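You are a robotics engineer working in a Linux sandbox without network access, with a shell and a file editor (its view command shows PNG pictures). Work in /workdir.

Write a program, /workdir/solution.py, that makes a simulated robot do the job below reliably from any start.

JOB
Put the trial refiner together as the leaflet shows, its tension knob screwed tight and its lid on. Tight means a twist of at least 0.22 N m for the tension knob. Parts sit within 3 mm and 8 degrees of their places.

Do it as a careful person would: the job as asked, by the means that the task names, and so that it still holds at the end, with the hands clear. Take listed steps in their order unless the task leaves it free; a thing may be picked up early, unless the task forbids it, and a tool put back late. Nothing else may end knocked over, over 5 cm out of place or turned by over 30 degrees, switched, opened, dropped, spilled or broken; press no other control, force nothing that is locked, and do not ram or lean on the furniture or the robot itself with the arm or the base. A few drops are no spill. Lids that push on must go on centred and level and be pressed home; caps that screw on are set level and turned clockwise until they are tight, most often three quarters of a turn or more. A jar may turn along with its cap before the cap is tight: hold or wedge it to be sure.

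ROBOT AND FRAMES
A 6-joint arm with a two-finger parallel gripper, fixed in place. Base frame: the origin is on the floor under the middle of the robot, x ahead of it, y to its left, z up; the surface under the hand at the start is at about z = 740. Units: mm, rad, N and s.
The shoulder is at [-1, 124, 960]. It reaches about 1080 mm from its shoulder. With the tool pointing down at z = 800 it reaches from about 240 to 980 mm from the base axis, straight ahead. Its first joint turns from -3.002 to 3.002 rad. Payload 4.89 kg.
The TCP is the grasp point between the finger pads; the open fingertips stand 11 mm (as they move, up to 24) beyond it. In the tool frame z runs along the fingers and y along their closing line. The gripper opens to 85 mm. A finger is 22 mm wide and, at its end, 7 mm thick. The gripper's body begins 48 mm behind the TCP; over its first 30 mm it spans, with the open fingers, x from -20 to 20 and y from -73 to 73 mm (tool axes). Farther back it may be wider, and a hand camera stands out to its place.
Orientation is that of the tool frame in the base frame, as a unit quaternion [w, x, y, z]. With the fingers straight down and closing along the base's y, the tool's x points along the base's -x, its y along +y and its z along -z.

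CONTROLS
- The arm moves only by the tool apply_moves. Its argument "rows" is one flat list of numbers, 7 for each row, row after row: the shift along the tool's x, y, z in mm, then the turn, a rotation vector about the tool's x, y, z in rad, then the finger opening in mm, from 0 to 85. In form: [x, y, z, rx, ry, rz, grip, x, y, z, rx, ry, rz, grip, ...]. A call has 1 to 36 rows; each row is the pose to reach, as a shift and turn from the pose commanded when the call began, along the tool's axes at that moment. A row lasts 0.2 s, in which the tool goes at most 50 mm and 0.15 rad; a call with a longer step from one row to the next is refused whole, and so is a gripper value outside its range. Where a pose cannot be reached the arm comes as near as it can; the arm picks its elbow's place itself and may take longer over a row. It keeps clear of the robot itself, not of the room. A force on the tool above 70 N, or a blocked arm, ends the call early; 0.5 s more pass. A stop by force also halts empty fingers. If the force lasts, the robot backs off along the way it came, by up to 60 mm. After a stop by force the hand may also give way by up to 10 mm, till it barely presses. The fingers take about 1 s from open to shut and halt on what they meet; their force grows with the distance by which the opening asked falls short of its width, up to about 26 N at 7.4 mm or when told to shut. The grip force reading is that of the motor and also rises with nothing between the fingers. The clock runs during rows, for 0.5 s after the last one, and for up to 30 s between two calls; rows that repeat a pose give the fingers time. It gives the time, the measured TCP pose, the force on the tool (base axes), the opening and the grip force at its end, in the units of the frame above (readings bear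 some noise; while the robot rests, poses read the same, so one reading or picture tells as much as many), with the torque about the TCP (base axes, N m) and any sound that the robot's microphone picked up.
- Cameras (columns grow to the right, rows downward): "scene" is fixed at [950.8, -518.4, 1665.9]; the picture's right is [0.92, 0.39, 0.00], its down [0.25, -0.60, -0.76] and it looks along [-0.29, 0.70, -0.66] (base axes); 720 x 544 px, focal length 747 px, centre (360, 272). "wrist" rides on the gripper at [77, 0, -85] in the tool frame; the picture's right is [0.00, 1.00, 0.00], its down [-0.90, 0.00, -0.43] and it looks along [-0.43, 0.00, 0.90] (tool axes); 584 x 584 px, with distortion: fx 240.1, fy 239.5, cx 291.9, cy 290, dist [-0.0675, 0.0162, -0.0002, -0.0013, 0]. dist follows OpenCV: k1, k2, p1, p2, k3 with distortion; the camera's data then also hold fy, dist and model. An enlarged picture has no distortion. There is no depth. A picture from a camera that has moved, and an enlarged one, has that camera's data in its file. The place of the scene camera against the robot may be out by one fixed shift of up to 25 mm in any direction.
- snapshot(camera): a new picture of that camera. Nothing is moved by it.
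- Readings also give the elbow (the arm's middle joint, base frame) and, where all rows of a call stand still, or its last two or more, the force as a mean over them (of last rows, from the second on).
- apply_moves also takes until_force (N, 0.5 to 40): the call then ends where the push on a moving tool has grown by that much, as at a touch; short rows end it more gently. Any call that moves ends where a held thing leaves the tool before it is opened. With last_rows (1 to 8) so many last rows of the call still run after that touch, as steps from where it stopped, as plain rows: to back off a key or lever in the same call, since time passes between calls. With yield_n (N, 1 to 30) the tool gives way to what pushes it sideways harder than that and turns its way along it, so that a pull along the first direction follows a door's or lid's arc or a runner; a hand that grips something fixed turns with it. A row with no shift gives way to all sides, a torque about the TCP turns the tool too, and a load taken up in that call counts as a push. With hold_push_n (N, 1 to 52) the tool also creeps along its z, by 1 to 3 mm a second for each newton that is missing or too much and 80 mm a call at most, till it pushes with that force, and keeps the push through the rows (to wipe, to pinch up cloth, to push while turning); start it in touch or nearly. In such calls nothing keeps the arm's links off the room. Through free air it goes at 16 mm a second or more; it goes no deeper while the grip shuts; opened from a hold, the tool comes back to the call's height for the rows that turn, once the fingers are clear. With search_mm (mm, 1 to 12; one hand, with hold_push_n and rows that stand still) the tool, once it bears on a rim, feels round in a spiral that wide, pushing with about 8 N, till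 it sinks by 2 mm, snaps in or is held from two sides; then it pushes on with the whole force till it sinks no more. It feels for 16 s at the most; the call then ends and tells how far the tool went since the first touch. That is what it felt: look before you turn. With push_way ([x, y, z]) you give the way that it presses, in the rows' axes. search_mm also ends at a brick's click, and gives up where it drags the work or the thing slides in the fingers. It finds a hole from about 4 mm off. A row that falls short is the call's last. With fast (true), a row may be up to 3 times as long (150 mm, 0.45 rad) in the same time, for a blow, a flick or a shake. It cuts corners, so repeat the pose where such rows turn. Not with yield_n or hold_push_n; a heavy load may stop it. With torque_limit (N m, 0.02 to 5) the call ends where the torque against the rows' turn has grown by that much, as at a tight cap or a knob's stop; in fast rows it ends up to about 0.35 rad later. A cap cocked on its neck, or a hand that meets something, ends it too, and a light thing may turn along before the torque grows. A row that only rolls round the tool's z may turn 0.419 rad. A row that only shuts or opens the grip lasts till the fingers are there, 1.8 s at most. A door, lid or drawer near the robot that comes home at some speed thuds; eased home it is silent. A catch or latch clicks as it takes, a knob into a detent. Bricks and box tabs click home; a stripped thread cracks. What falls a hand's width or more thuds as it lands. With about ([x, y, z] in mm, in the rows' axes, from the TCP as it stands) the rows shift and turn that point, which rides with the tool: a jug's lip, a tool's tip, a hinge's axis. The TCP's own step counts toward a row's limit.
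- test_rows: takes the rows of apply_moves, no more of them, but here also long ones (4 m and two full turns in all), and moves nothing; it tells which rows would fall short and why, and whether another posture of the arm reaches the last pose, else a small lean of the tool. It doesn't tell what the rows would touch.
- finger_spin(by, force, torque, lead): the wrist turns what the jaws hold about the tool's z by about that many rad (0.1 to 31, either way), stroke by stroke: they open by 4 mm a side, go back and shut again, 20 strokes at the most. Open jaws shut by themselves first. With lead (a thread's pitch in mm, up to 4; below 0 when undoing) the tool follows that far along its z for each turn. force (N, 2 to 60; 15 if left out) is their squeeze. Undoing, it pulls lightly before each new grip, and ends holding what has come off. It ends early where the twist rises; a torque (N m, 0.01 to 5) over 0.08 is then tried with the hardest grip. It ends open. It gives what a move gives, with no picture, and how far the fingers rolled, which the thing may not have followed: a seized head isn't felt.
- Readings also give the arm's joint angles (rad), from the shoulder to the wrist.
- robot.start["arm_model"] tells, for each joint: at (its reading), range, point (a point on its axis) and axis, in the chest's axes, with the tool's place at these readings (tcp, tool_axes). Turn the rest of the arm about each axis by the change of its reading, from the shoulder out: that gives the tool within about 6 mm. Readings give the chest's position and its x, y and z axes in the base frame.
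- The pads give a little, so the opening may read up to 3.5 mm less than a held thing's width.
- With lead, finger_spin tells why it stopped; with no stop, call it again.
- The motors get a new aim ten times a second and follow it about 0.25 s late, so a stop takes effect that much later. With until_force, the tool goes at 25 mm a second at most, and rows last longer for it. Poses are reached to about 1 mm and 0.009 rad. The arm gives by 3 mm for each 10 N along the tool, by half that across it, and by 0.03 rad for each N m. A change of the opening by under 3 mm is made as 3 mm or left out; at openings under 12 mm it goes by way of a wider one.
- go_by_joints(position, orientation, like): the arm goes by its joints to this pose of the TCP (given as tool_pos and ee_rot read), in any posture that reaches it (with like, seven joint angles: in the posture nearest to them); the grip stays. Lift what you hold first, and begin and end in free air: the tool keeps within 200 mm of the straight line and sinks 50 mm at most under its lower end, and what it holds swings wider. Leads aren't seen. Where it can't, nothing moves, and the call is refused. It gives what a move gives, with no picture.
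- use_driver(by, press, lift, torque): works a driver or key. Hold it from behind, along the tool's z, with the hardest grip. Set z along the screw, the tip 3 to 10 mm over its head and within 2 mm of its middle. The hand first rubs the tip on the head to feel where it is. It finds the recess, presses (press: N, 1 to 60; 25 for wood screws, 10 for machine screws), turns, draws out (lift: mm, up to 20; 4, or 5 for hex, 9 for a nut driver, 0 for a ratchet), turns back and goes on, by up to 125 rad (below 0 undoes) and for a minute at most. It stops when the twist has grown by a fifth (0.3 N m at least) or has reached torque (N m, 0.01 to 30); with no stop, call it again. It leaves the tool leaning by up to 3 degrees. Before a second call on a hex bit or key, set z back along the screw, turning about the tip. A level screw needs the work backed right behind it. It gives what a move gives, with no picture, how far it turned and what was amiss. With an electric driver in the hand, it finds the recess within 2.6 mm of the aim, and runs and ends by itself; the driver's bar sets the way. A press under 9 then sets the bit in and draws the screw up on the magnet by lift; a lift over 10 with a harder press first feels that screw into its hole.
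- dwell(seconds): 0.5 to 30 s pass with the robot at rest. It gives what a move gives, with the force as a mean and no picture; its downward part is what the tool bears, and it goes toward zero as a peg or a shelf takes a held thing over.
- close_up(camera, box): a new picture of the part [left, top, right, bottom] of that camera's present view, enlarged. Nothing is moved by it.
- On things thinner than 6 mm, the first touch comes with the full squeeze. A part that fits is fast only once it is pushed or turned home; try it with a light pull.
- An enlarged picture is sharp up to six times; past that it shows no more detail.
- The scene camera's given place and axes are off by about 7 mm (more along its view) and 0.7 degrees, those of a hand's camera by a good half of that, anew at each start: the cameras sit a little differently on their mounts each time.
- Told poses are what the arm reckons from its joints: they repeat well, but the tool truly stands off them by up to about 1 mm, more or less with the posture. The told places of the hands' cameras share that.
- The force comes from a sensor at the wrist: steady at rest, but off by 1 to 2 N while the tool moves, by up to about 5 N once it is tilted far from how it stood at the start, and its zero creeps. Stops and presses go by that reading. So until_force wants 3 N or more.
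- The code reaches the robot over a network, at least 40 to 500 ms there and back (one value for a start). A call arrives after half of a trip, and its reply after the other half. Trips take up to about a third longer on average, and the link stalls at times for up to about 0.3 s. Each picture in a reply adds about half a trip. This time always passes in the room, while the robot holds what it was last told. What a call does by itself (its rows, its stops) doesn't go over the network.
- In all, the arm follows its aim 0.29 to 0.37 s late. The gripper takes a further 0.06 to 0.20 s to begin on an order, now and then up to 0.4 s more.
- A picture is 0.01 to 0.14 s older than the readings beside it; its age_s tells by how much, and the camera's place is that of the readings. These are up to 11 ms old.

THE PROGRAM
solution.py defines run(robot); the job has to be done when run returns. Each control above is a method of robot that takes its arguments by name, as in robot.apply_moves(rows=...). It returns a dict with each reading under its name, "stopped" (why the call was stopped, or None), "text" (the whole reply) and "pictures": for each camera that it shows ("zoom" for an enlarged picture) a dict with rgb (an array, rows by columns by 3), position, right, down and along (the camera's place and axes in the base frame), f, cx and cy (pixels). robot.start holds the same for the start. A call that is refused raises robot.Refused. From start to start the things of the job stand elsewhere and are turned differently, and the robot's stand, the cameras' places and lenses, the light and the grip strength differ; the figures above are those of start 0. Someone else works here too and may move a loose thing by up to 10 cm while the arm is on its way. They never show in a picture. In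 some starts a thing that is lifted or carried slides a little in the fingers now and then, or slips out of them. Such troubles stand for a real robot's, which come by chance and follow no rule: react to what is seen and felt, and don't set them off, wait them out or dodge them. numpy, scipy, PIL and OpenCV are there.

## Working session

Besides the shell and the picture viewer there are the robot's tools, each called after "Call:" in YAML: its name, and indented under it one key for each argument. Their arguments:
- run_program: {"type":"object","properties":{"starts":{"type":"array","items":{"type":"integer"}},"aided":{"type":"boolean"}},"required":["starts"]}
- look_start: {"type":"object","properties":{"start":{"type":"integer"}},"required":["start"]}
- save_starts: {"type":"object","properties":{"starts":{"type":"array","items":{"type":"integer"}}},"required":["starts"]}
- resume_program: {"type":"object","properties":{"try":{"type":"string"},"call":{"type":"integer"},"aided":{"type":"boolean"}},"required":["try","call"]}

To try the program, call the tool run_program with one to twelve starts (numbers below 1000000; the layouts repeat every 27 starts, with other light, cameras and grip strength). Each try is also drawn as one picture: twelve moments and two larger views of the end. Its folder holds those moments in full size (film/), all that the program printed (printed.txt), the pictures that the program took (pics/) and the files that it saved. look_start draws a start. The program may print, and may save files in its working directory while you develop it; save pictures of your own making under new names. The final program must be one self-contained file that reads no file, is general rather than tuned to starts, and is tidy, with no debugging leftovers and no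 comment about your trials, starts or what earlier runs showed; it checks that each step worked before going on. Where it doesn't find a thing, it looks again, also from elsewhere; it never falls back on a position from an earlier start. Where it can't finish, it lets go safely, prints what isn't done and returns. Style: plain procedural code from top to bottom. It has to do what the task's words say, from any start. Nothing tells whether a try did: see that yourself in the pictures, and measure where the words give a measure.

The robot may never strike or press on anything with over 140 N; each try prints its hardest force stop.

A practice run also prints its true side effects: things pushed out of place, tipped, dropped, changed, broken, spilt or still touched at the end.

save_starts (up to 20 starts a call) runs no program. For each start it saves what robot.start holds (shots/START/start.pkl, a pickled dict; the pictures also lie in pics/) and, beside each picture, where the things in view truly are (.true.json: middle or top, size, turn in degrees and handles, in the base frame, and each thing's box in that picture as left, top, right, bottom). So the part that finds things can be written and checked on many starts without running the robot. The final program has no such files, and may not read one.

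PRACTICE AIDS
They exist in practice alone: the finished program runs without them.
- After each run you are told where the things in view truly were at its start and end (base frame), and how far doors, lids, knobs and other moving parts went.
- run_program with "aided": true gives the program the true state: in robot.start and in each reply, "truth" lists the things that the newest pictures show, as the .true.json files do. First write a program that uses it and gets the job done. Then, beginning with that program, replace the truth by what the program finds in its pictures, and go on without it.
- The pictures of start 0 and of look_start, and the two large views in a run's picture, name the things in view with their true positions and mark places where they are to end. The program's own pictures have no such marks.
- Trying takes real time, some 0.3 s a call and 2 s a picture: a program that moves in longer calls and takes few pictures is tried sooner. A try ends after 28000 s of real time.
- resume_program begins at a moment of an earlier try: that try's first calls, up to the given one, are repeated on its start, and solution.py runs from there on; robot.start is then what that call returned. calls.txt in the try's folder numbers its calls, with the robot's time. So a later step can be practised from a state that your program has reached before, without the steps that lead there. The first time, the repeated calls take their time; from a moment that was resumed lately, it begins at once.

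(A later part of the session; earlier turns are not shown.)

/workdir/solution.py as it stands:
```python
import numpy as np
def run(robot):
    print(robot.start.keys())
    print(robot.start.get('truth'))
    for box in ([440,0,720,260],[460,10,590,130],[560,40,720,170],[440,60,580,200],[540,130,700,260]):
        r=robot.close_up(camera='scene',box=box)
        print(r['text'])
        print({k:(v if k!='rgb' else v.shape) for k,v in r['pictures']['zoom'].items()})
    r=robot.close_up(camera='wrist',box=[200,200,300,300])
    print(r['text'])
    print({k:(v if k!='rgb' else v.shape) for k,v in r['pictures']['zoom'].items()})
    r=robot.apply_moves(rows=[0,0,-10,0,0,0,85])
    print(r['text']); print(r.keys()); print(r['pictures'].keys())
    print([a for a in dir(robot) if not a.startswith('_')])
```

Call:
run_program:
  starts: [11]
  aided: true

```text
start 11: the program ran to its end; ended at 2 s after 7 calls; force stops 0; side effects: none; picture: runs/004_start11/film.png
truly, at the start (base frame, mm): trial refiner base middle [328.0, -481.0, 829.0], turned 45.0 degrees; refiner drum middle [516.0, -298.0, 778.0], turned -148.0 degrees; spindle seal middle [807.0, -265.0, 743.0], turned 141.0 degrees; stone carrier middle [178.0, -630.0, 749.0], turned 143.0 degrees; granite roller middle [305.0, -701.0, 778.0], turned -157.0 degrees; drum wiper middle [387.0, -940.0, 746.0], turned 75.0 degrees; granite roller middle [471.0, -680.0, 770.0], turned 145.0 degrees; drum wiper middle [87.0, -804.0, 746.0], turned -33.0 degrees; pressure block middle [24.0, -684.0, 747.0], turned -133.0 degrees; tension spring middle [595.0, -162.0, 753.0], turned 2.0 degrees; spring collar middle [81.0, -718.0, 744.0], turned -42.0 degrees; drum lid middle [661.0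, -476.0, 754.0], turned -137.0 degrees; tension knob middle [679.0, -226.0, 755.0], turned -154.0 degrees
truly, at the end (base frame, mm): trial refiner base middle [328.0, -481.0, 829.0], turned 45.0 degrees; refiner drum middle [516.0, -298.0, 778.0], turned -148.0 degrees; spindle seal middle [807.0, -265.0, 743.0], turned 141.0 degrees; stone carrier middle [178.0, -630.0, 749.0], turned 143.0 degrees; granite roller middle [305.0, -701.0, 778.0], turned -157.0 degrees; drum wiper middle [387.0, -940.0, 746.0], turned 75.0 degrees; granite roller middle [471.0, -680.0, 770.0], turned 145.0 degrees; drum wiper middle [87.0, -804.0, 746.0], turned -33.0 degrees; pressure block middle [24.0, -684.0, 747.0], turned -133.0 degrees; tension spring middle [595.0, -162.0, 753.0], turned 2.0 degrees; spring collar middle [81.0, -718.0, 744.0], turned -42.0 degrees; drum lid middle [661.0, -476.0, 754.0], turned -137.0 degrees; tension knob middle [679.0, -226.0, 755.0], turned -154.0 degrees
 f, cx and cy of its own
{'position': array([-299.8, -453.9, 1588.2]), 'right': array([ 0.0322, -0.9995,  0.    ]), 'down': array([-0.7766, -0.025 , -0.6295]), 'along': array([ 0.6291,  0.0202, -0.777 ]), 'f': 1273.5, 'cx': -33.2, 'cy': 569.1, 'age_s': 0.078, 'rgb': (544, 720, 3)}
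4.53 times; it has an f, cx and cy of its own
{'position': array([-299.8, -453.9, 1588.2]), 'right': array([ 0.0322, -0.9995,  0.    ]), 'down': array([-0.7766, -0.025 , -0.6295]), 'along': array([ 0.6291,  0.0202, -0.777 ]), 'f': 2759.2, 'cx': -388.0, 'cy': 1187.7, 'age_s': 0.065, 'rgb': (544, 720, 3)}
4.18 times; it has an f, cx and cy of its own
{'position': array([-299.8, -453.9, 1588.2]), 'right': array([ 0.0322, -0.9995,  0.    ]), 'down': array([-0.7766, -0.025 , -0.6295]), 'along': array([ 0.6291,  0.0202, -0.777 ]), 'f': 2547.0, 'cx': -786.5, 'cy': 970.8, 'age_s': 0.118, 'rgb': (544, 720, 3)}
3.89 times; it has an f, cx and cy of its own
{'position': array([-299.8, -453.9, 1588.2]), 'right': array([ 0.0322, -0.9995,  0.    ]), 'down': array([-0.7766, -0.025 , -0.6295]), 'along': array([ 0.6291,  0.0202, -0.777 ]), 'f': 2365.1, 'cx': -222.9, 'cy': 823.8, 'age_s': 0.105, 'rgb': (544, 720, 3)}
4.18 times; it has an f, cx and cy of its own
{'position': array([-299.8, -453.9, 1588.2]), 'right': array([ 0.0322, -0.9995,  0.    ]), 'down': array([-0.7766, -0.025 , -0.6295]), 'along': array([ 0.6291,  0.0202, -0.777 ]), 'f': 2547.0, 'cx': -728.0, 'cy': 594.2, 'age_s': 0.092, 'rgb': (544, 720, 3)}
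5.73 times; it has an f, cx and cy of its own
{'position': array([ 325.2, -473.6, 1190.1]), 'right': array([1.7e-03, 1.0e+00, 5.0e-04]), 'down': array([ 0.9033, -0.0017,  0.4292]), 'along': array([ 4.292e-01, -3.000e-04, -9.033e-01]), 'f': 1375.7, 'cx': 536.1, 'cy': 526.0, 'age_s': 0.044, 'rgb': (584, 584, 3)}
clock: 1.6
tool_pos: [402.7, -473.7, 1115.7]
ee_rot: [0.0, 0.001, 1.0, 0.0]
ft_force: [-0.4, 0.1, 0.4]
torque: [0.01, -0.04, -0.01]
grip_width: 85.1
finger_force: 0.0
joint angles: [-1.175, 0.183, 0.0, 1.438, 1.621, 1.571, -1.175]
elbow: [96.0, -69.1, 1377.9]
joints allow a turn about the tool's z of: [4.189, -1.745]
chest position: [0.1, 0.1, 959.9]
chest axes: [[1.0, 0.0, 0.0], [0.0, 1.0, 0.0], [0.0, 0.0, 1.0]]
dict_keys(['stopped', 'text', 'clock', 'tool_pos', 'ee_rot', 'ft_force', 'torque', 'grip_width', 'finger_force', 'joint angles', 'elbow', "joints allow a turn about the tool's z of", 'chest position', 'chest axes', 'truth', 'pictures'])
dict_keys([])
['Refused', 'start']
```

```bash
cd /workdir; ls -R runs/004_start11; cat runs/004_start11/calls.txt; head -c 2500 runs/004_start11/printed.txt
```

```text
runs/004_start11:
calls.txt
film
film.png
pics
printed.txt
solution.py

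runs/004_start11/film:
00_0s.png
01_0s.png
02_0s.png
03_0s.png
04_0s.png
05_0s.png
06_2s.png
07_2s.png
08_2s.png
09_2s.png
10_2s.png
11_2s.png

runs/004_start11/pics:
000_scene.json
000_scene.png
000_wrist.json
000_wrist.png
001_zoom.json
001_zoom.png
002_zoom.json
002_zoom.png
003_zoom.json
003_zoom.png
004_zoom.json
004_zoom.png
005_zoom.json
005_zoom.png
006_zoom.json
006_zoom.png
1 0.1 s close_up
2 0.2 s close_up
3 0.3 s close_up
4 0.4 s close_up
5 0.5 s close_up
6 0.7 s close_up
7 1.6 s apply_moves
dict_keys(['stopped', 'text', 'clock', 'tool_pos', 'ee_rot', 'ft_force', 'torque', 'grip_width', 'finger_force', 'joint angles', 'elbow', 'chest position', 'chest axes', 'truth', 'pictures', 'arm_model'])
[{'name': 'trial refiner base', 'centre': [328.0, -481.0, 829.0], 'size': [200.0, 200.0, 178.0], 'yaw': 45.0, 'tilt': 0, 'foot_top_z': [740.0, 918.0]}, {'name': 'refiner drum', 'centre': [516.0, -298.0, 778.0], 'size': [186.0, 186.0, 76.0], 'yaw': -148.0, 'tilt': 0, 'foot_top_z': [740.0, 816.0]}, {'name': 'spindle seal', 'centre': [807.0, -265.0, 743.0], 'size': [30.0, 30.0, 6.0], 'yaw': 141.0, 'tilt': 0, 'foot_top_z': [740.0, 746.0]}, {'name': 'stone carrier', 'centre': [178.0, -630.0, 749.0], 'size': [143.0, 168.0, 18.0], 'yaw': 143.0, 'tilt': 0, 'foot_top_z': [740.0, 758.0]}, {'name': 'granite roller', 'centre': [305.0, -701.0, 778.0], 'size': [52.0, 60.0, 60.0], 'yaw': -157.0, 'tilt': 0, 'foot_top_z': [748.0, 808.0]}, {'name': 'drum wiper', 'centre': [387.0, -940.0, 746.0], 'size': [14.0, 37.0, 52.0], 'yaw': 75.0, 'tilt': 81, 'foot_top_z': [735.0, 757.0]}, {'name': 'granite roller', 'centre': [471.0, -680.0, 770.0], 'size': [52.0, 60.0, 60.0], 'yaw': 145.0, 'tilt': 0, 'foot_top_z': [740.0, 800.0]}, {'name': 'drum wiper', 'centre': [87.0, -804.0, 746.0], 'size': [14.0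, 37.0, 52.0], 'yaw': -33.0, 'tilt': 81, 'foot_top_z': [735.0, 757.0]}, {'name': 'pressure block', 'centre': [24.0, -684.0, 747.0], 'size': [50.0, 24.0, 14.0], 'yaw': -133.0, 'tilt': 0, 'foot_top_z': [740.0, 754.0]}, {'name': 'tension spring', 'centre': [595.0, -162.0, 753.0], 'size': [18.0, 18.0, 26.0], 'yaw': 2.0, 'tilt': 0, 'foot_top_z': [740.0, 766.0]}, {'name': 'spring collar', 'centre': [81.0, -718.0, 744.0], 'size': [26.0, 26.0, 8.0], 'yaw': -42.0, 'tilt': 0, 'foot_top_z': [740.0, 748.0]}, {'name': 'drum lid', 'centre': [661.0, -476.0, 754.0], 'size': [188.0, 188.0, 28.0], 'yaw': -137.0, 'tilt': 0, 'foot_top_z': [740.0, 768.0]}, {'name': 'tension knob', 'centre': [679.0, -226.0, 755.0], 'size': [37.0, 32.0, 30.0], 'yaw': -154.0, 'tilt': 0, 'foot_top_z': [740.0, 770.0]}]
2.09 times; it has an f, cx and cy of its own
{'position': array([-299.8, -453.9, 1588.2]), 'right': array([ 0.0322, -0.9995,  0.    ]), 'down': array([-0.7766, -0.025 , -0.6295]), 'along': array([ 0.6291,  0.0202, -0.777 ]), 'f': 1273.5, 'cx': -33.2, 'cy': 569.1, 'age_s': 0.078, 'rgb': (544, 720, 3)}
4.53 times; it has an f, cx and cy of its own
{'position': array([-299.8, -453.9, 1588.2]), 'right': array([ 0.0322, 
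```

View /workdir/runs/004_start11/pics/001_zoom.png

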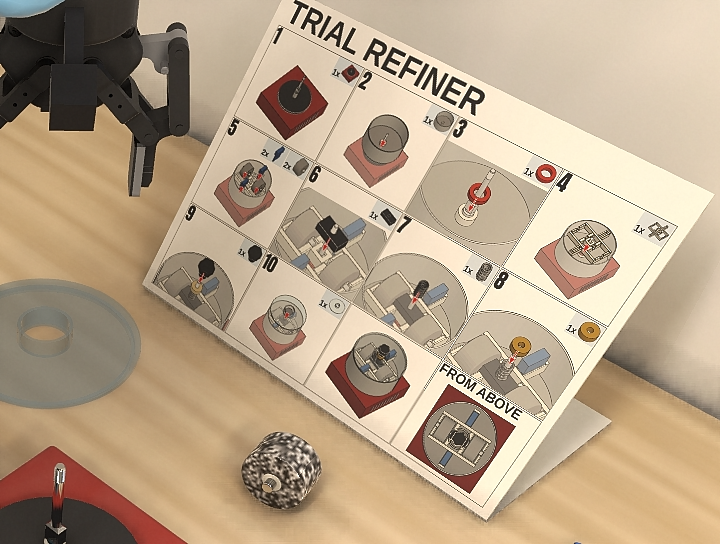

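View /workdir/runs/004_start11/film.png

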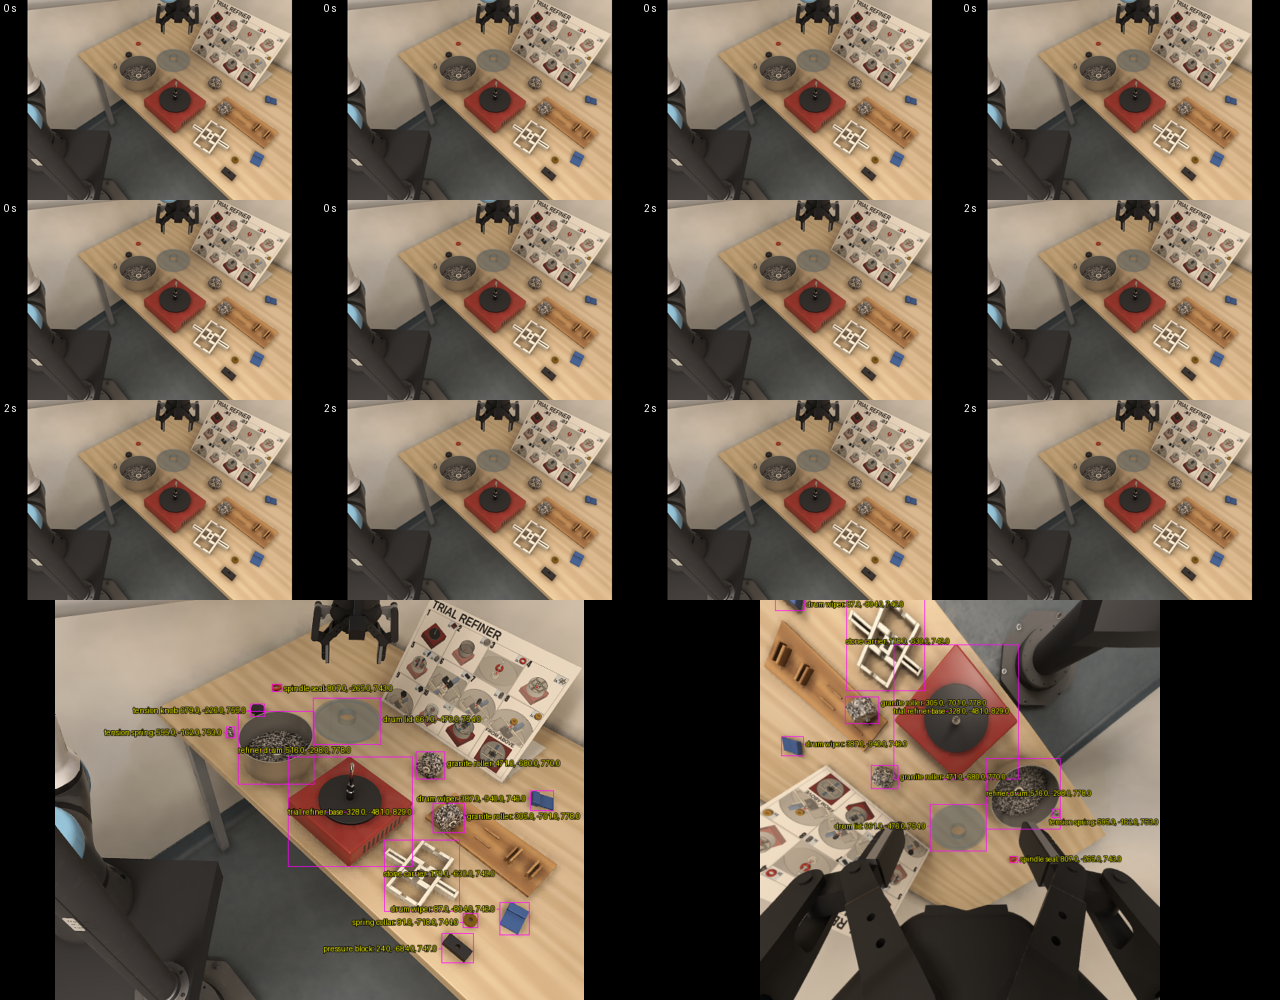

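```bash
cd /workdir; grep -h -o '{"name": "[^"]*\(leaflet\|board\)[^}]*}' shots/{1,3,6}/pics/000_scene.true.json
mkdir -p dev; cat > dev/lib0.py <<'E'
import numpy as np, cv2, pickle, json
from scipy.spatial.transform import Rotation as Rot
S={}
CAM_P=np.array([77.,0,-85]); CAM_A=np.array([-0.43,0,0.903]); CAM_A/=np.linalg.norm(CAM_A)
def note(r):
    S['r']=r; S['p']=np.array(r['tool_pos']); w,x,y,z=r['ee_rot']; S['R']=Rot.from_quat([x,y,z,w]).as_matrix(); return r
def init(robot):
    S['robot']=robot; note(robot.start); S['g']=min(85,robot.start['grip_width']) if robot.start['finger_force']<3 else 0
def rz(a): return Rot.from_rotvec([0,0,a]).as_matrix()
def down(yaw):
    # yaw: direction in which the camera looks (tool -x)
    return rz(yaw)@np.diag([-1.,1,-1])
def rows_to(p,R,g,step=45,turn=0.14):
    d=S['R'].T@(np.array(p)-S['p']); w=Rot.from_matrix(S['R'].T@R).as_rotvec()
    n=max(1,int(np.ceil(max(np.linalg.norm(d)/step,np.linalg.norm(w)/turn))))
    return [[*(d*k/n),*(w*k/n),g] for k in range(1,n+1)]
def move(p=None,R=None,g=None,step=45,turn=0.14,hold=0,**kw):
    if g is not None: S['g']=g
    p=S['p'] if p is None else p; R=S['R'] if R is None else R
    for _ in range(6):
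        rows=rows_to(p,R,S['g'],step,turn); rows+=[rows[-1]]*hold
        r=note(S['robot'].apply_moves(rows=[float(v) for x in rows[:36] for v in x],**kw))
        if r['stopped']: print('STOP',r['stopped'])
        if len(rows)<=36 or r['stopped']: break
    return r
def cam_pose(target,yaw,pitch,dist):
    # camera looks at target along heading yaw, pitch below horizontal
    a=np.array([np.cos(yaw)*np.cos(pitch),np.sin(yaw)*np.cos(pitch),-np.sin(pitch)])
    lean=(np.pi/2-pitch)-np.arctan2(0.43,0.903)
    R=rz(yaw)@Rot.from_rotvec([0,-lean,0]).as_matrix()@np.diag([-1.,1,-1])
    c=np.array(target)-a*dist
    return c-R@CAM_P,R
def proj(pic,P):
    d=np.asarray(P,float)-pic['position']; z=d@pic['along']; x=d@pic['right']/z; y=d@pic['down']/z
    if 'dist' in pic and pic['dist'] is not None:
        k1,k2,p1,p2,k3=pic['dist']; r2=x*x+y*y; k=1+k1*r2+k2*r2*r2+k3*r2**3
        x,y=x*k+2*p1*x*y+p2*(r2+2*x*x),y*k+p1*(r2+2*y*y)+2*p2*x*y
    return np.stack([pic['f']*x+pic['cx'],pic.get('fy',pic['f'])*y+pic['cy']],-1)
def snap(cam='wrist'):
    r=S['robot'].snapshot(camera=cam); S['truth']=r.get('truth'); return r['pictures'][cam]
def zoom(u,v,h,cam='wrist'):
    W,H=(584,584) if cam=='wrist' else (720,544)
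    u=min(max(u,h),W-h); v=min(max(v,h),H-h)
    r=S['robot'].close_up(camera=cam,box=[int(u-h),int(v-h),int(u+h),int(v+h)]); S['truth']=r.get('truth'); return r['pictures']['zoom']
def things(name,T=None):
    return [t for t in (T or S['robot'].start['truth']) if name in t['name']]
E
cat > dev/e1.py <<'E'
def run(robot):
    init(robot)
    L=things('leaflet')[0]; print(L)
    c=np.array(L['centre']); yaw=np.radians(L['yaw']+90)
    p,R=cam_pose(c,yaw,np.radians(40),330)
    print(p); move(p+[0,0,60],R); print(move(p,R)['text'])
    pic=snap()
    for v in (220,290,360):
        for u in (187,257,327,397):
            zoom(u,v,49)
E
cat dev/lib0.py dev/e1.py > solution.py
```

```text
{"name": "leaflet", "centre": [626.0, -671.0, 873.0], "size": [420.0, 193.0, 265.0], "yaw": -137.0, "tilt": 0, "foot_top_z": [740.0, 1005.0], "box": [370, 0, 624, 269]}
{"name": "draining board", "centre": [403.0, -601.0, 752.0], "size": [270.0, 110.0, 24.0], "yaw": -135.0, "tilt": 0, "foot_top_z": [740.0, 764.0], "box": [420, 281, 565, 416]}
{"name": "leaflet", "centre": [774.0, -619.0, 873.0], "size": [420.0, 193.0, 265.0], "yaw": -139.0, "tilt": 0, "foot_top_z": [740.0, 1005.0], "box": [446, 39, 672, 291]}
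{"name": "draining board", "centre": [778.0, 368.0, 752.0], "size": [270.0, 110.0, 24.0], "yaw": -45.0, "tilt": 0, "foot_top_z": [740.0, 764.0], "box": [379, 248, 531, 381]}
```

Call:
run_program:
  starts: [1]
  aided: true

```text
start 1: the program ran to its end; ended at 5 s after 15 calls; force stops 0; side effects: none; picture: runs/005_start1/film.png
truly, at the start (base frame, mm): trial refiner base middle [418.0, -414.0, 829.0], turned -44.0 degrees; refiner drum middle [517.0, -173.0, 778.0], turned -130.0 degrees; spindle seal middle [607.0, 38.0, 743.0], turned -89.0 degrees; stone carrier middle [174.0, -456.0, 749.0], turned -135.0 degrees; granite roller middle [393.0, -685.0, 770.0], turned 111.0 degrees; drum wiper middle [86.0, -633.0, 746.0], turned -44.0 degrees; granite roller middle [269.0, -825.0, 770.0], turned 171.0 degrees; drum wiper middle [56.0, -558.0, 746.0], turned 109.0 degrees; pressure block middle [60.0, -708.0, 747.0], turned 6.0 degrees; tension spring middle [752.0, -234.0, 753.0], turned -94.0 degrees; spring collar middle [94.0, -792.0, 744.0], turned 24.0 degrees; drum lid middle [647.0, -343.0, 754.0], turned -135.0 degrees; tension knob middle [789.0, -400.0, 755.0], turned 98.0 degrees; leaflet middle [626.0, -671.0, 873.0], turned -137.0 degrees
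truly, at the end (base frame, mm): trial refiner base middle [418.0, -414.0, 829.0], turned -44.0 degrees; refiner drum middle [517.0, -173.0, 778.0], turned -130.0 degrees; spindle seal middle [607.0, 38.0, 743.0], turned -89.0 degrees; stone carrier middle [174.0, -456.0, 749.0], turned -135.0 degrees; granite roller middle [393.0, -685.0, 770.0], turned 111.0 degrees; drum wiper middle [86.0, -633.0, 746.0], turned -44.0 degrees; granite roller middle [269.0, -825.0, 770.0], turned 171.0 degrees; drum wiper middle [56.0, -558.0, 746.0], turned 109.0 degrees; pressure block middle [60.0, -708.0, 747.0], turned 6.0 degrees; spring collar middle [94.0, -792.0, 744.0], turned 24.0 degrees; drum lid middle [647.0, -343.0, 754.0], turned -135.0 degrees; tension knob middle [789.0, -400.0, 755.0], turned 98.0 degrees; leaflet middle [626.0, -671.0, 873.0], turned -137.0 degrees; draining board middle [262.0, -672.0, 752.0], turned -135.0 degrees
{'name': 'leaflet', 'centre': [626.0, -671.0, 873.0], 'size': [420.0, 193.0, 265.0], 'yaw': -137.0, 'tilt': 0, 'foot_top_z': [740.0, 1005.0]}
[ 525.43955332 -563.16212351 1039.77196795]
clock: 3.3
tool_pos: [525.2, -563.3, 1039.5]
ee_rot: [0.197, 0.389, 0.896, -0.084]
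ft_force: [0.3, -1.0, 0.1]
torque: [0.16, 0.02, 0.05]
grip_width: 85.2
finger_force: 0.1
joint angles: [-1.105, 0.377, 0.0, 1.548, 2.339, 1.45, -0.262]
elbow: [135.9, -136.8, 1355.0]
joints allow a turn about the tool's z of: [3.316, -2.793]
chest position: [-0.1, 0.1, 960.1]
chest axes: [[1.0, 0.0, 0.0], [0.0, 1.0, 0.0], [0.0, 0.0, 1.0]]
```

```bash
cd /workdir; ls runs/005_start1/pics; python3 -c "
from PIL import Image
import glob
f=sorted(glob.glob('runs/005_start1/pics/*zoom.png'))
for g in range(3):
    W=Image.new('RGB',(584*2,584*2))
    for i in range(4): W.paste(Image.open(f[g*4+i]),((i%2)*584,(i//2)*584))
    W.save(f'/tmp/m{g}.png')
"
```

```text
000_scene.json
000_scene.png
000_wrist.json
000_wrist.png
003_wrist.json
003_wrist.png
004_zoom.json
004_zoom.png
005_zoom.json
005_zoom.png
006_zoom.json
006_zoom.png
007_zoom.json
007_zoom.png
008_zoom.json
008_zoom.png
009_zoom.json
009_zoom.png
010_zoom.json
010_zoom.png
011_zoom.json
011_zoom.png
012_zoom.json
012_zoom.png
013_zoom.json
013_zoom.png
014_zoom.json
014_zoom.png
015_zoom.json
015_zoom.png
```

View /tmp/m0.png

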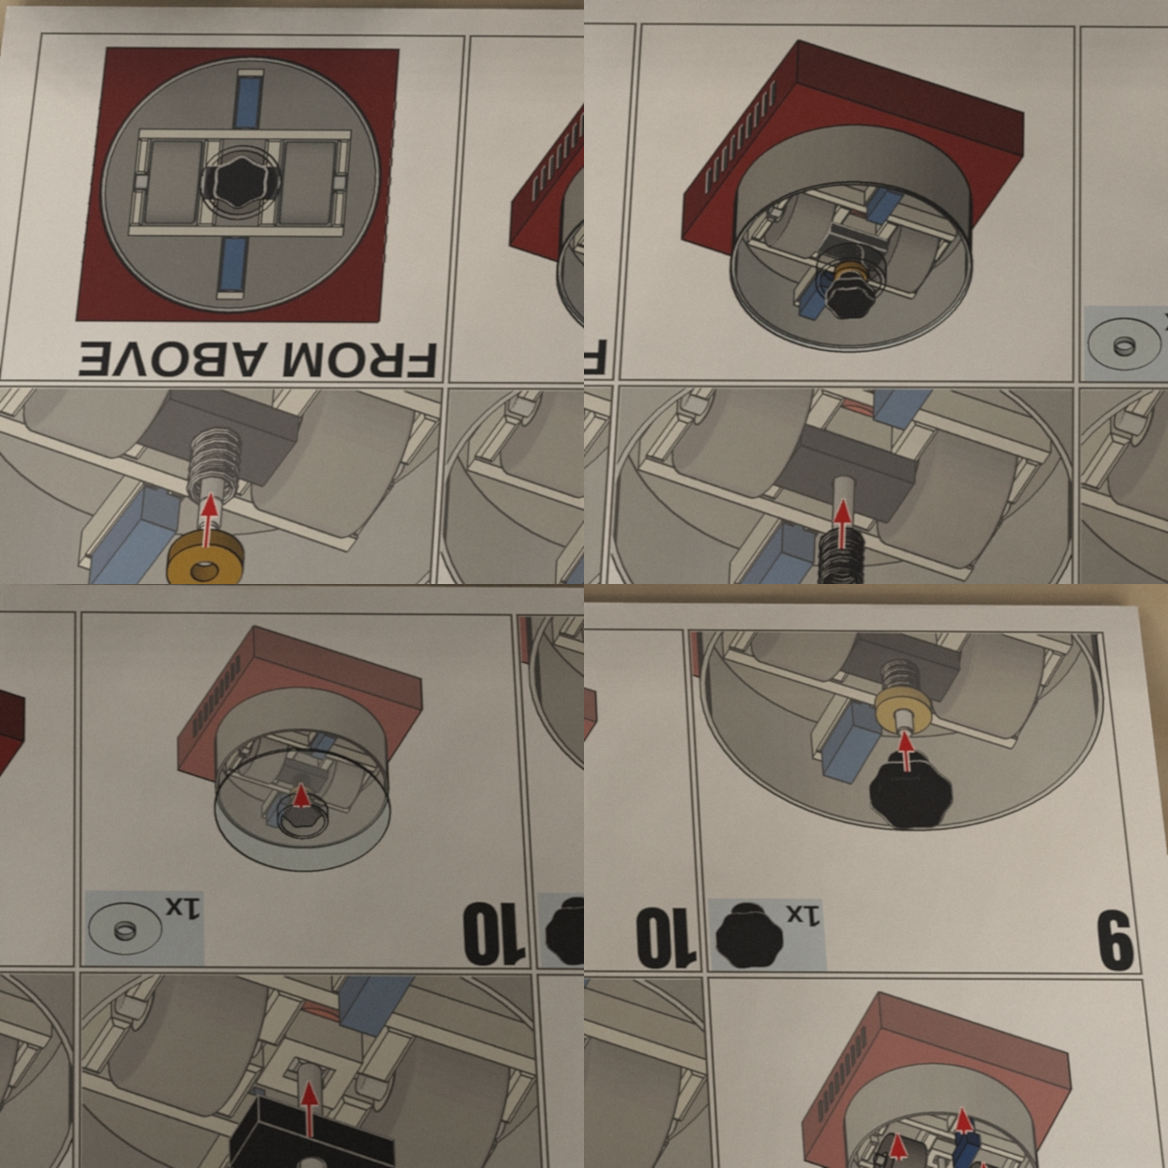

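View /tmp/m1.png

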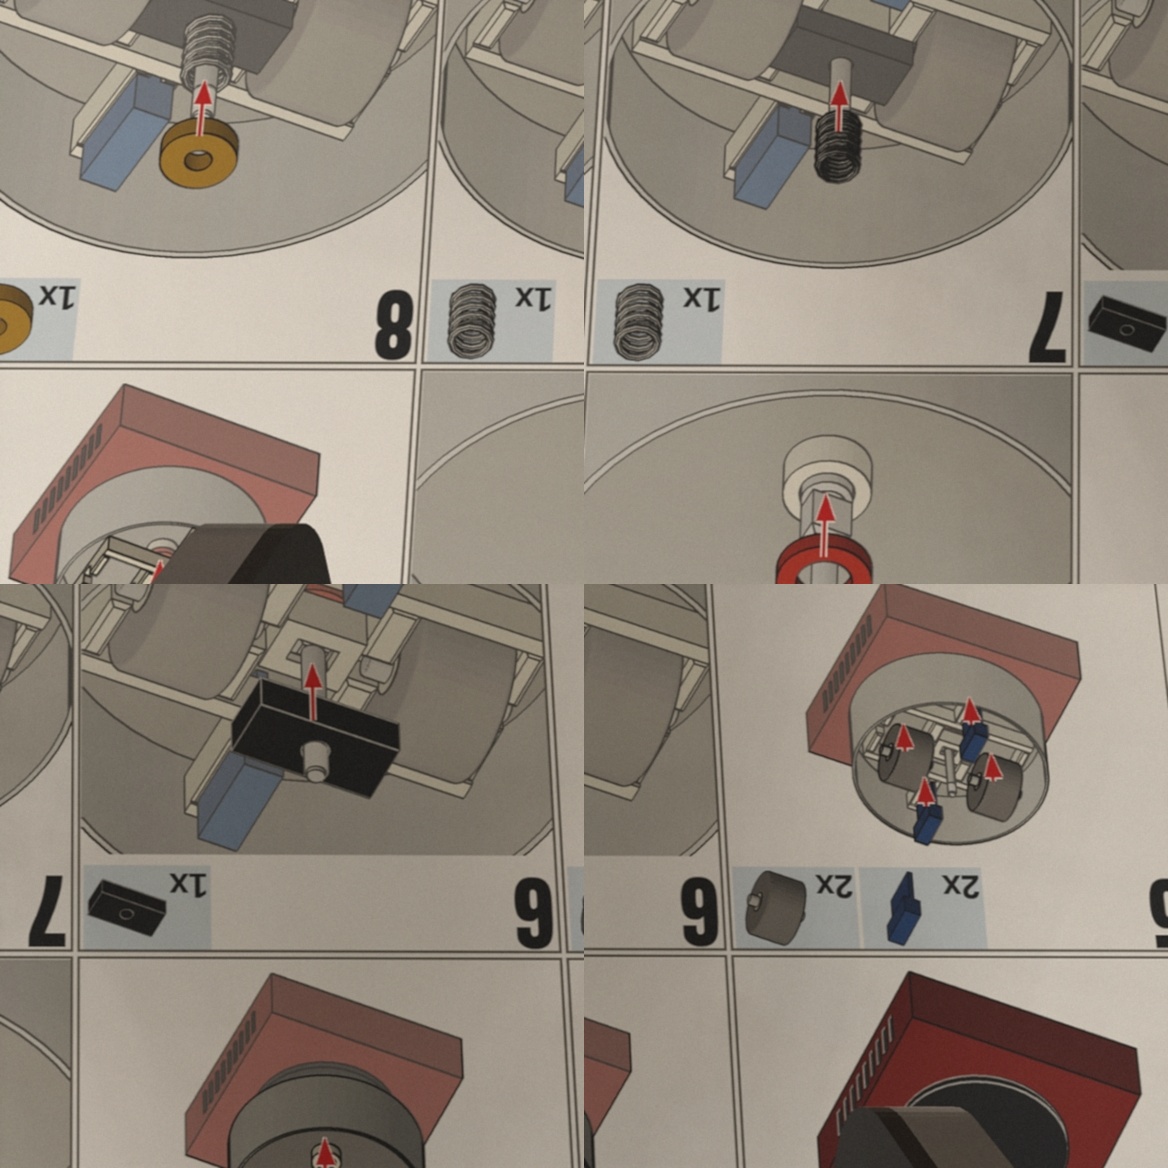

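View /tmp/m2.png

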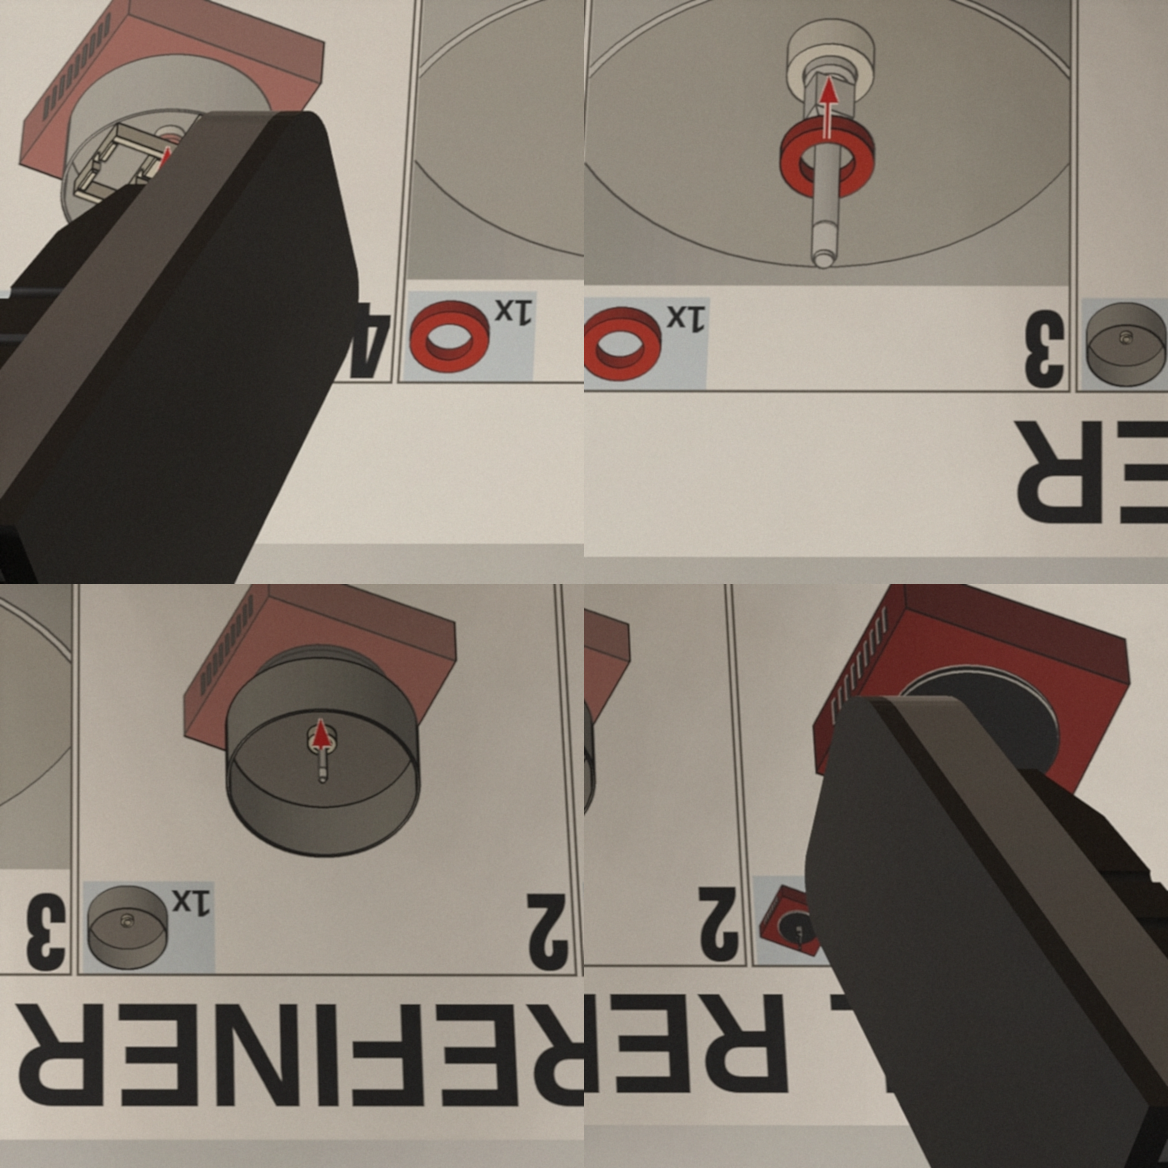

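```bash
cd /workdir; cat > dev/e2.py <<'E'
def view(name,c,yaw,pitch,dist,h=49):
    p,R=cam_pose(c,yaw,np.radians(pitch),dist)
    if np.linalg.norm(p[:2]-S['p'][:2])>5 :
        z=max(S['p'][2],p[2],S.get('zs',980))
        move([*S['p'][:2],z]); move([*p[:2],z],R)
    r=move(p,R,hold=1)
    pic=zoom(292,290,h)
    print(name,np.round(p),np.round(S['p']-p,1))
    pickle.dump(pic,open(f'{name}.pkl','wb'))
    cv2.imwrite(f'{name}.png',pic['rgb'][:,:,::-1])
def run(robot):
    init(robot)
    B=things('base')[0]; c=np.array(B['centre']); 
    y0=np.radians(-44)
    view('base_a',[c[0],c[1],860],y0,35,260,70)
    view('base_b',[c[0],c[1],860],y0-0.8,35,260,70)
    view('base_c',[c[0],c[1],820],y0,35,300,130)
    view('base_d',[c[0],c[1],860],y0,88,220,49)
    D=things('drum')[0]; c=np.array(D['centre'])
    view('drum_a',c,0,88,300,110)
    view('drum_b',c,0,50,300,110)
    view('drum_c',c-[0,0,20],0,60,220,49)
    for nm in ('seal','spring','knob','lid'):
        c=np.array(things(nm)[0]['centre']); y=np.arctan2(c[1],c[0])+0.2
        big=nm=='lid'
        view(nm+'_a',c,y,88,260 if big else 170,110 if big else 49)
        view(nm+'_b',c,y,45,260 if big else 190,110 if big else 49)
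    C=things('carrier')[0]; c=np.array(C['centre']); y=np.radians(C['yaw'])
    view('car_a',c,y,90,240,100)
    view('car_a2',c,y,90,180,49)
    view('car_b',c,y,50,240,100)
    view('car_c',c,y+np.pi/2,50,240,100)
    view('car_d',c,y+np.pi/4,50,200,60)
    for nm,i in (('block',0),('collar',0),('wiper',0),('wiper',1),('roller',1)):
        T=things(nm)[i]; c=np.array(T['centre']); y=np.arctan2(c[1],c[0]); yy=np.radians(T['yaw']); 
        y=yy+np.round((y-yy)/(np.pi/2))*np.pi/2
        view(f'{nm}{i}_a',c,y,90,200 if nm=='roller' else 170,49)
        view(f'{nm}{i}_b',c,y,45,220 if nm=='roller' else 200,49)
        if nm in('wiper','roller'): view(f'{nm}{i}_c',c,y+np.pi/2,45,220,49)
    c=np.array([262,-672,752.])
    view('board_a',c,np.radians(-45),90,300,130)
    view('board_b',c,np.radians(-45),55,300,130)
E
cat dev/lib0.py dev/e2.py > solution.py
```

```text
(no output)
```

Call:
run_program:
  starts: [1]
  aided: true

```text
start 1: the program ran to its end; ended at 173 s after 138 calls; force stops 0; side effects: none; picture: runs/006_start1/film.png
truly, at the start (base frame, mm): trial refiner base middle [418.0, -414.0, 829.0], turned -44.0 degrees; refiner drum middle [517.0, -173.0, 778.0], turned -130.0 degrees; spindle seal middle [607.0, 38.0, 743.0], turned -89.0 degrees; stone carrier middle [174.0, -456.0, 749.0], turned -135.0 degrees; granite roller middle [393.0, -685.0, 770.0], turned 111.0 degrees; drum wiper middle [86.0, -633.0, 746.0], turned -44.0 degrees; granite roller middle [269.0, -825.0, 770.0], turned 171.0 degrees; drum wiper middle [56.0, -558.0, 746.0], turned 109.0 degrees; pressure block middle [60.0, -708.0, 747.0], turned 6.0 degrees; tension spring middle [752.0, -234.0, 753.0], turned -94.0 degrees; spring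 collar middle [94.0, -792.0, 744.0], turned 24.0 degrees; drum lid middle [647.0, -343.0, 754.0], turned -135.0 degrees; tension knob middle [789.0, -400.0, 755.0], turned 98.0 degrees; leaflet middle [626.0, -671.0, 873.0], turned -137.0 degrees
truly, at the end (base frame, mm): trial refiner base middle [418.0, -414.0, 829.0], turned -44.0 degrees; refiner drum middle [517.0, -173.0, 778.0], turned -130.0 degrees; spindle seal middle [607.0, 38.0, 743.0], turned -89.0 degrees; stone carrier middle [174.0, -456.0, 749.0], turned -135.0 degrees; granite roller middle [393.0, -685.0, 770.0], turned 111.0 degrees; drum wiper middle [86.0, -633.0, 746.0], turned -44.0 degrees; granite roller middle [269.0, -825.0, 770.0], turned 171.0 degrees; drum wiper middle [56.0, -558.0, 746.0], turned 109.0 degrees; pressure block middle [60.0, -708.0, 747.0], turned 6.0 degrees; tension spring middle [752.0, -234.0, 753.0], turned -94.0 degrees; spring collar middle [94.0, -792.0, 744.0], turned 24.0 degrees; drum lid middle [647.0, -343.0, 754.0], turned -135.0 degrees; tension knob middle [789.0, -400.0, 755.0], turned 98.0 degrees; draining board middle [262.0, -672.0, 752.0], turned -135.0 degrees; leaflet middle [626.0, -671.0, 873.0], turned -137.0 degrees
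base_a [ 343. -342.  973.] [-1.   0.6  0.4]
base_b [ 418. -310.  973.] [-0.7  0.6 -0.3]
base_c [ 320. -319.  956.] [-0.5  0.4 -0.3]
base_d [ 439. -434.  971.] [-0.4 -0.1  0.3]
drum_a [ 543. -173.  969.] [ 0.3  0.  -0.4]
drum_b [ 420. -173.  945.] [ 0.2  0.6 -0.3]
drum_c [ 490. -173.  870.] [-0.6 -0.3 -0.3]
seal_a [637.  46. 804.] [-0.3  0.5  0. ]
seal_b [575.  29. 823.] [ 0.  -0.1 -0.4]
spring_a [ 783. -237.  814.] [0.  0.6 0.2]
spring_b [ 719. -231.  833.] [-0.4  0.7  0.3]
knob_a [ 819. -408.  816.] [-21.2  36.1 132. ]
knob_b [ 757. -391.  835.] [ 0.4 -0.3 -0.5]
lid_a [ 674. -351.  905.] [ 0.2 -0.1 -0.5]
lid_b [ 568. -320.  883.] [-0.4 -0.4  0.2]
car_a [ 151. -479.  879.] [-0.1  0.7  0.4]
car_a2 [ 151. -479.  819.] [-0.3 -0.2  0.1]
car_b [ 215. -415.  870.] [-0.4 -0.1  0.3]
car_c [ 133. -415.  870.] [  0.8  -0.3 106.9]
car_d [ 174. -423.  839.] [-0.2 -0.5 -0.1]
block0_a [  63. -741.  807.] [1.  0.3 0.1]
block0_b [  56. -668.  834.] [ 0.3 -1.1  0.6]
collar0_a [ 107. -822.  804.] [-1.2  8.  43.1]
collar0_b [  78. -755.  831.] [-0.4 -0.5 -0.5]
wiper0_a [ 110. -656.  806.] [ 0.3  0.8 -0.4]
wiper0_b [  57. -605.  833.] [ 0.5  0.1 90. ]
wiper0_c [  48. -672.  847.] [  8.2  56.3 133.5]
wiper1_a [  67. -589.  806.] [ 0.8  0.5 -0.2]
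wiper1_b [  43. -520.  833.] [-0.8  0.4  0. ]
wiper1_c [   4. -576.  847.] [ 32.7  49.9 101.3]
roller1_a [ 264. -858.  860.] [-42.1  65.4 115.5]
roller1_b [ 278. -771.  871.] [-0.1  0.2  0.4]
roller1_c [ 215. -816.  871.] [-0.2  0.2 -0.5]
board_a [ 285. -695.  942.] [ 0.2  0.5 -0.4]
board_b [ 204. -614.  927.] [ 0.  -0.1  0.3]
```

```bash
cd /workdir; cat > dev/mont.py <<'E'
import sys
from PIL import Image, ImageDraw
out=sys.argv[1]; cols=int(sys.argv[2]); sz=int(sys.argv[3]); fs=sys.argv[4:]
ims=[Image.open(f).convert('RGB') for f in fs]
w=sz; h=int(sz*ims[0].height/ims[0].width)
W=Image.new('RGB',(w*cols,h*((len(fs)+cols-1)//cols)))
for i,(f,im) in enumerate(zip(fs,ims)):
    im=im.resize((w,h),Image.LANCZOS); ImageDraw.Draw(im).text((4,4),'/'.join(f.split('/')[-1:]),fill=(0,255,0)); W.paste(im,((i%cols)*w,(i//cols)*h))
W.save(out)
E
R=runs/006_start1; ls $R | head -100 | tr '\n' ' '; python3 dev/mont.py /tmp/m0.png 3 584 $R/base_{a,b,d}.png $R/drum_{a,b,c}.png;  python3 dev/mont.py /tmp/m1.png 3 584 $R/car_{a,a2,b,c,d}.png $R/base_c.png
```

```text
base_a.pkl base_a.png base_b.pkl base_b.png base_c.pkl base_c.png base_d.pkl base_d.png block0_a.pkl block0_a.png block0_b.pkl block0_b.png board_a.pkl board_a.png board_b.pkl board_b.png calls.txt car_a.pkl car_a.png car_a2.pkl car_a2.png car_b.pkl car_b.png car_c.pkl car_c.png car_d.pkl car_d.png collar0_a.pkl collar0_a.png collar0_b.pkl collar0_b.png drum_a.pkl drum_a.png drum_b.pkl drum_b.png drum_c.pkl drum_c.png film film.png knob_a.pkl knob_a.png knob_b.pkl knob_b.png lid_a.pkl lid_a.png lid_b.pkl lid_b.png pics printed.txt roller1_a.pkl roller1_a.png roller1_b.pkl roller1_b.png roller1_c.pkl roller1_c.png seal_a.pkl seal_a.png seal_b.pkl seal_b.png solution.py spring_a.pkl spring_a.png spring_b.pkl spring_b.png wiper0_a.pkl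 wiper0_a.png wiper0_b.pkl wiper0_b.png wiper0_c.pkl wiper0_c.png wiper1_a.pkl wiper1_a.png wiper1_b.pkl wiper1_b.png wiper1_c.pkl wiper1_c.png 
```

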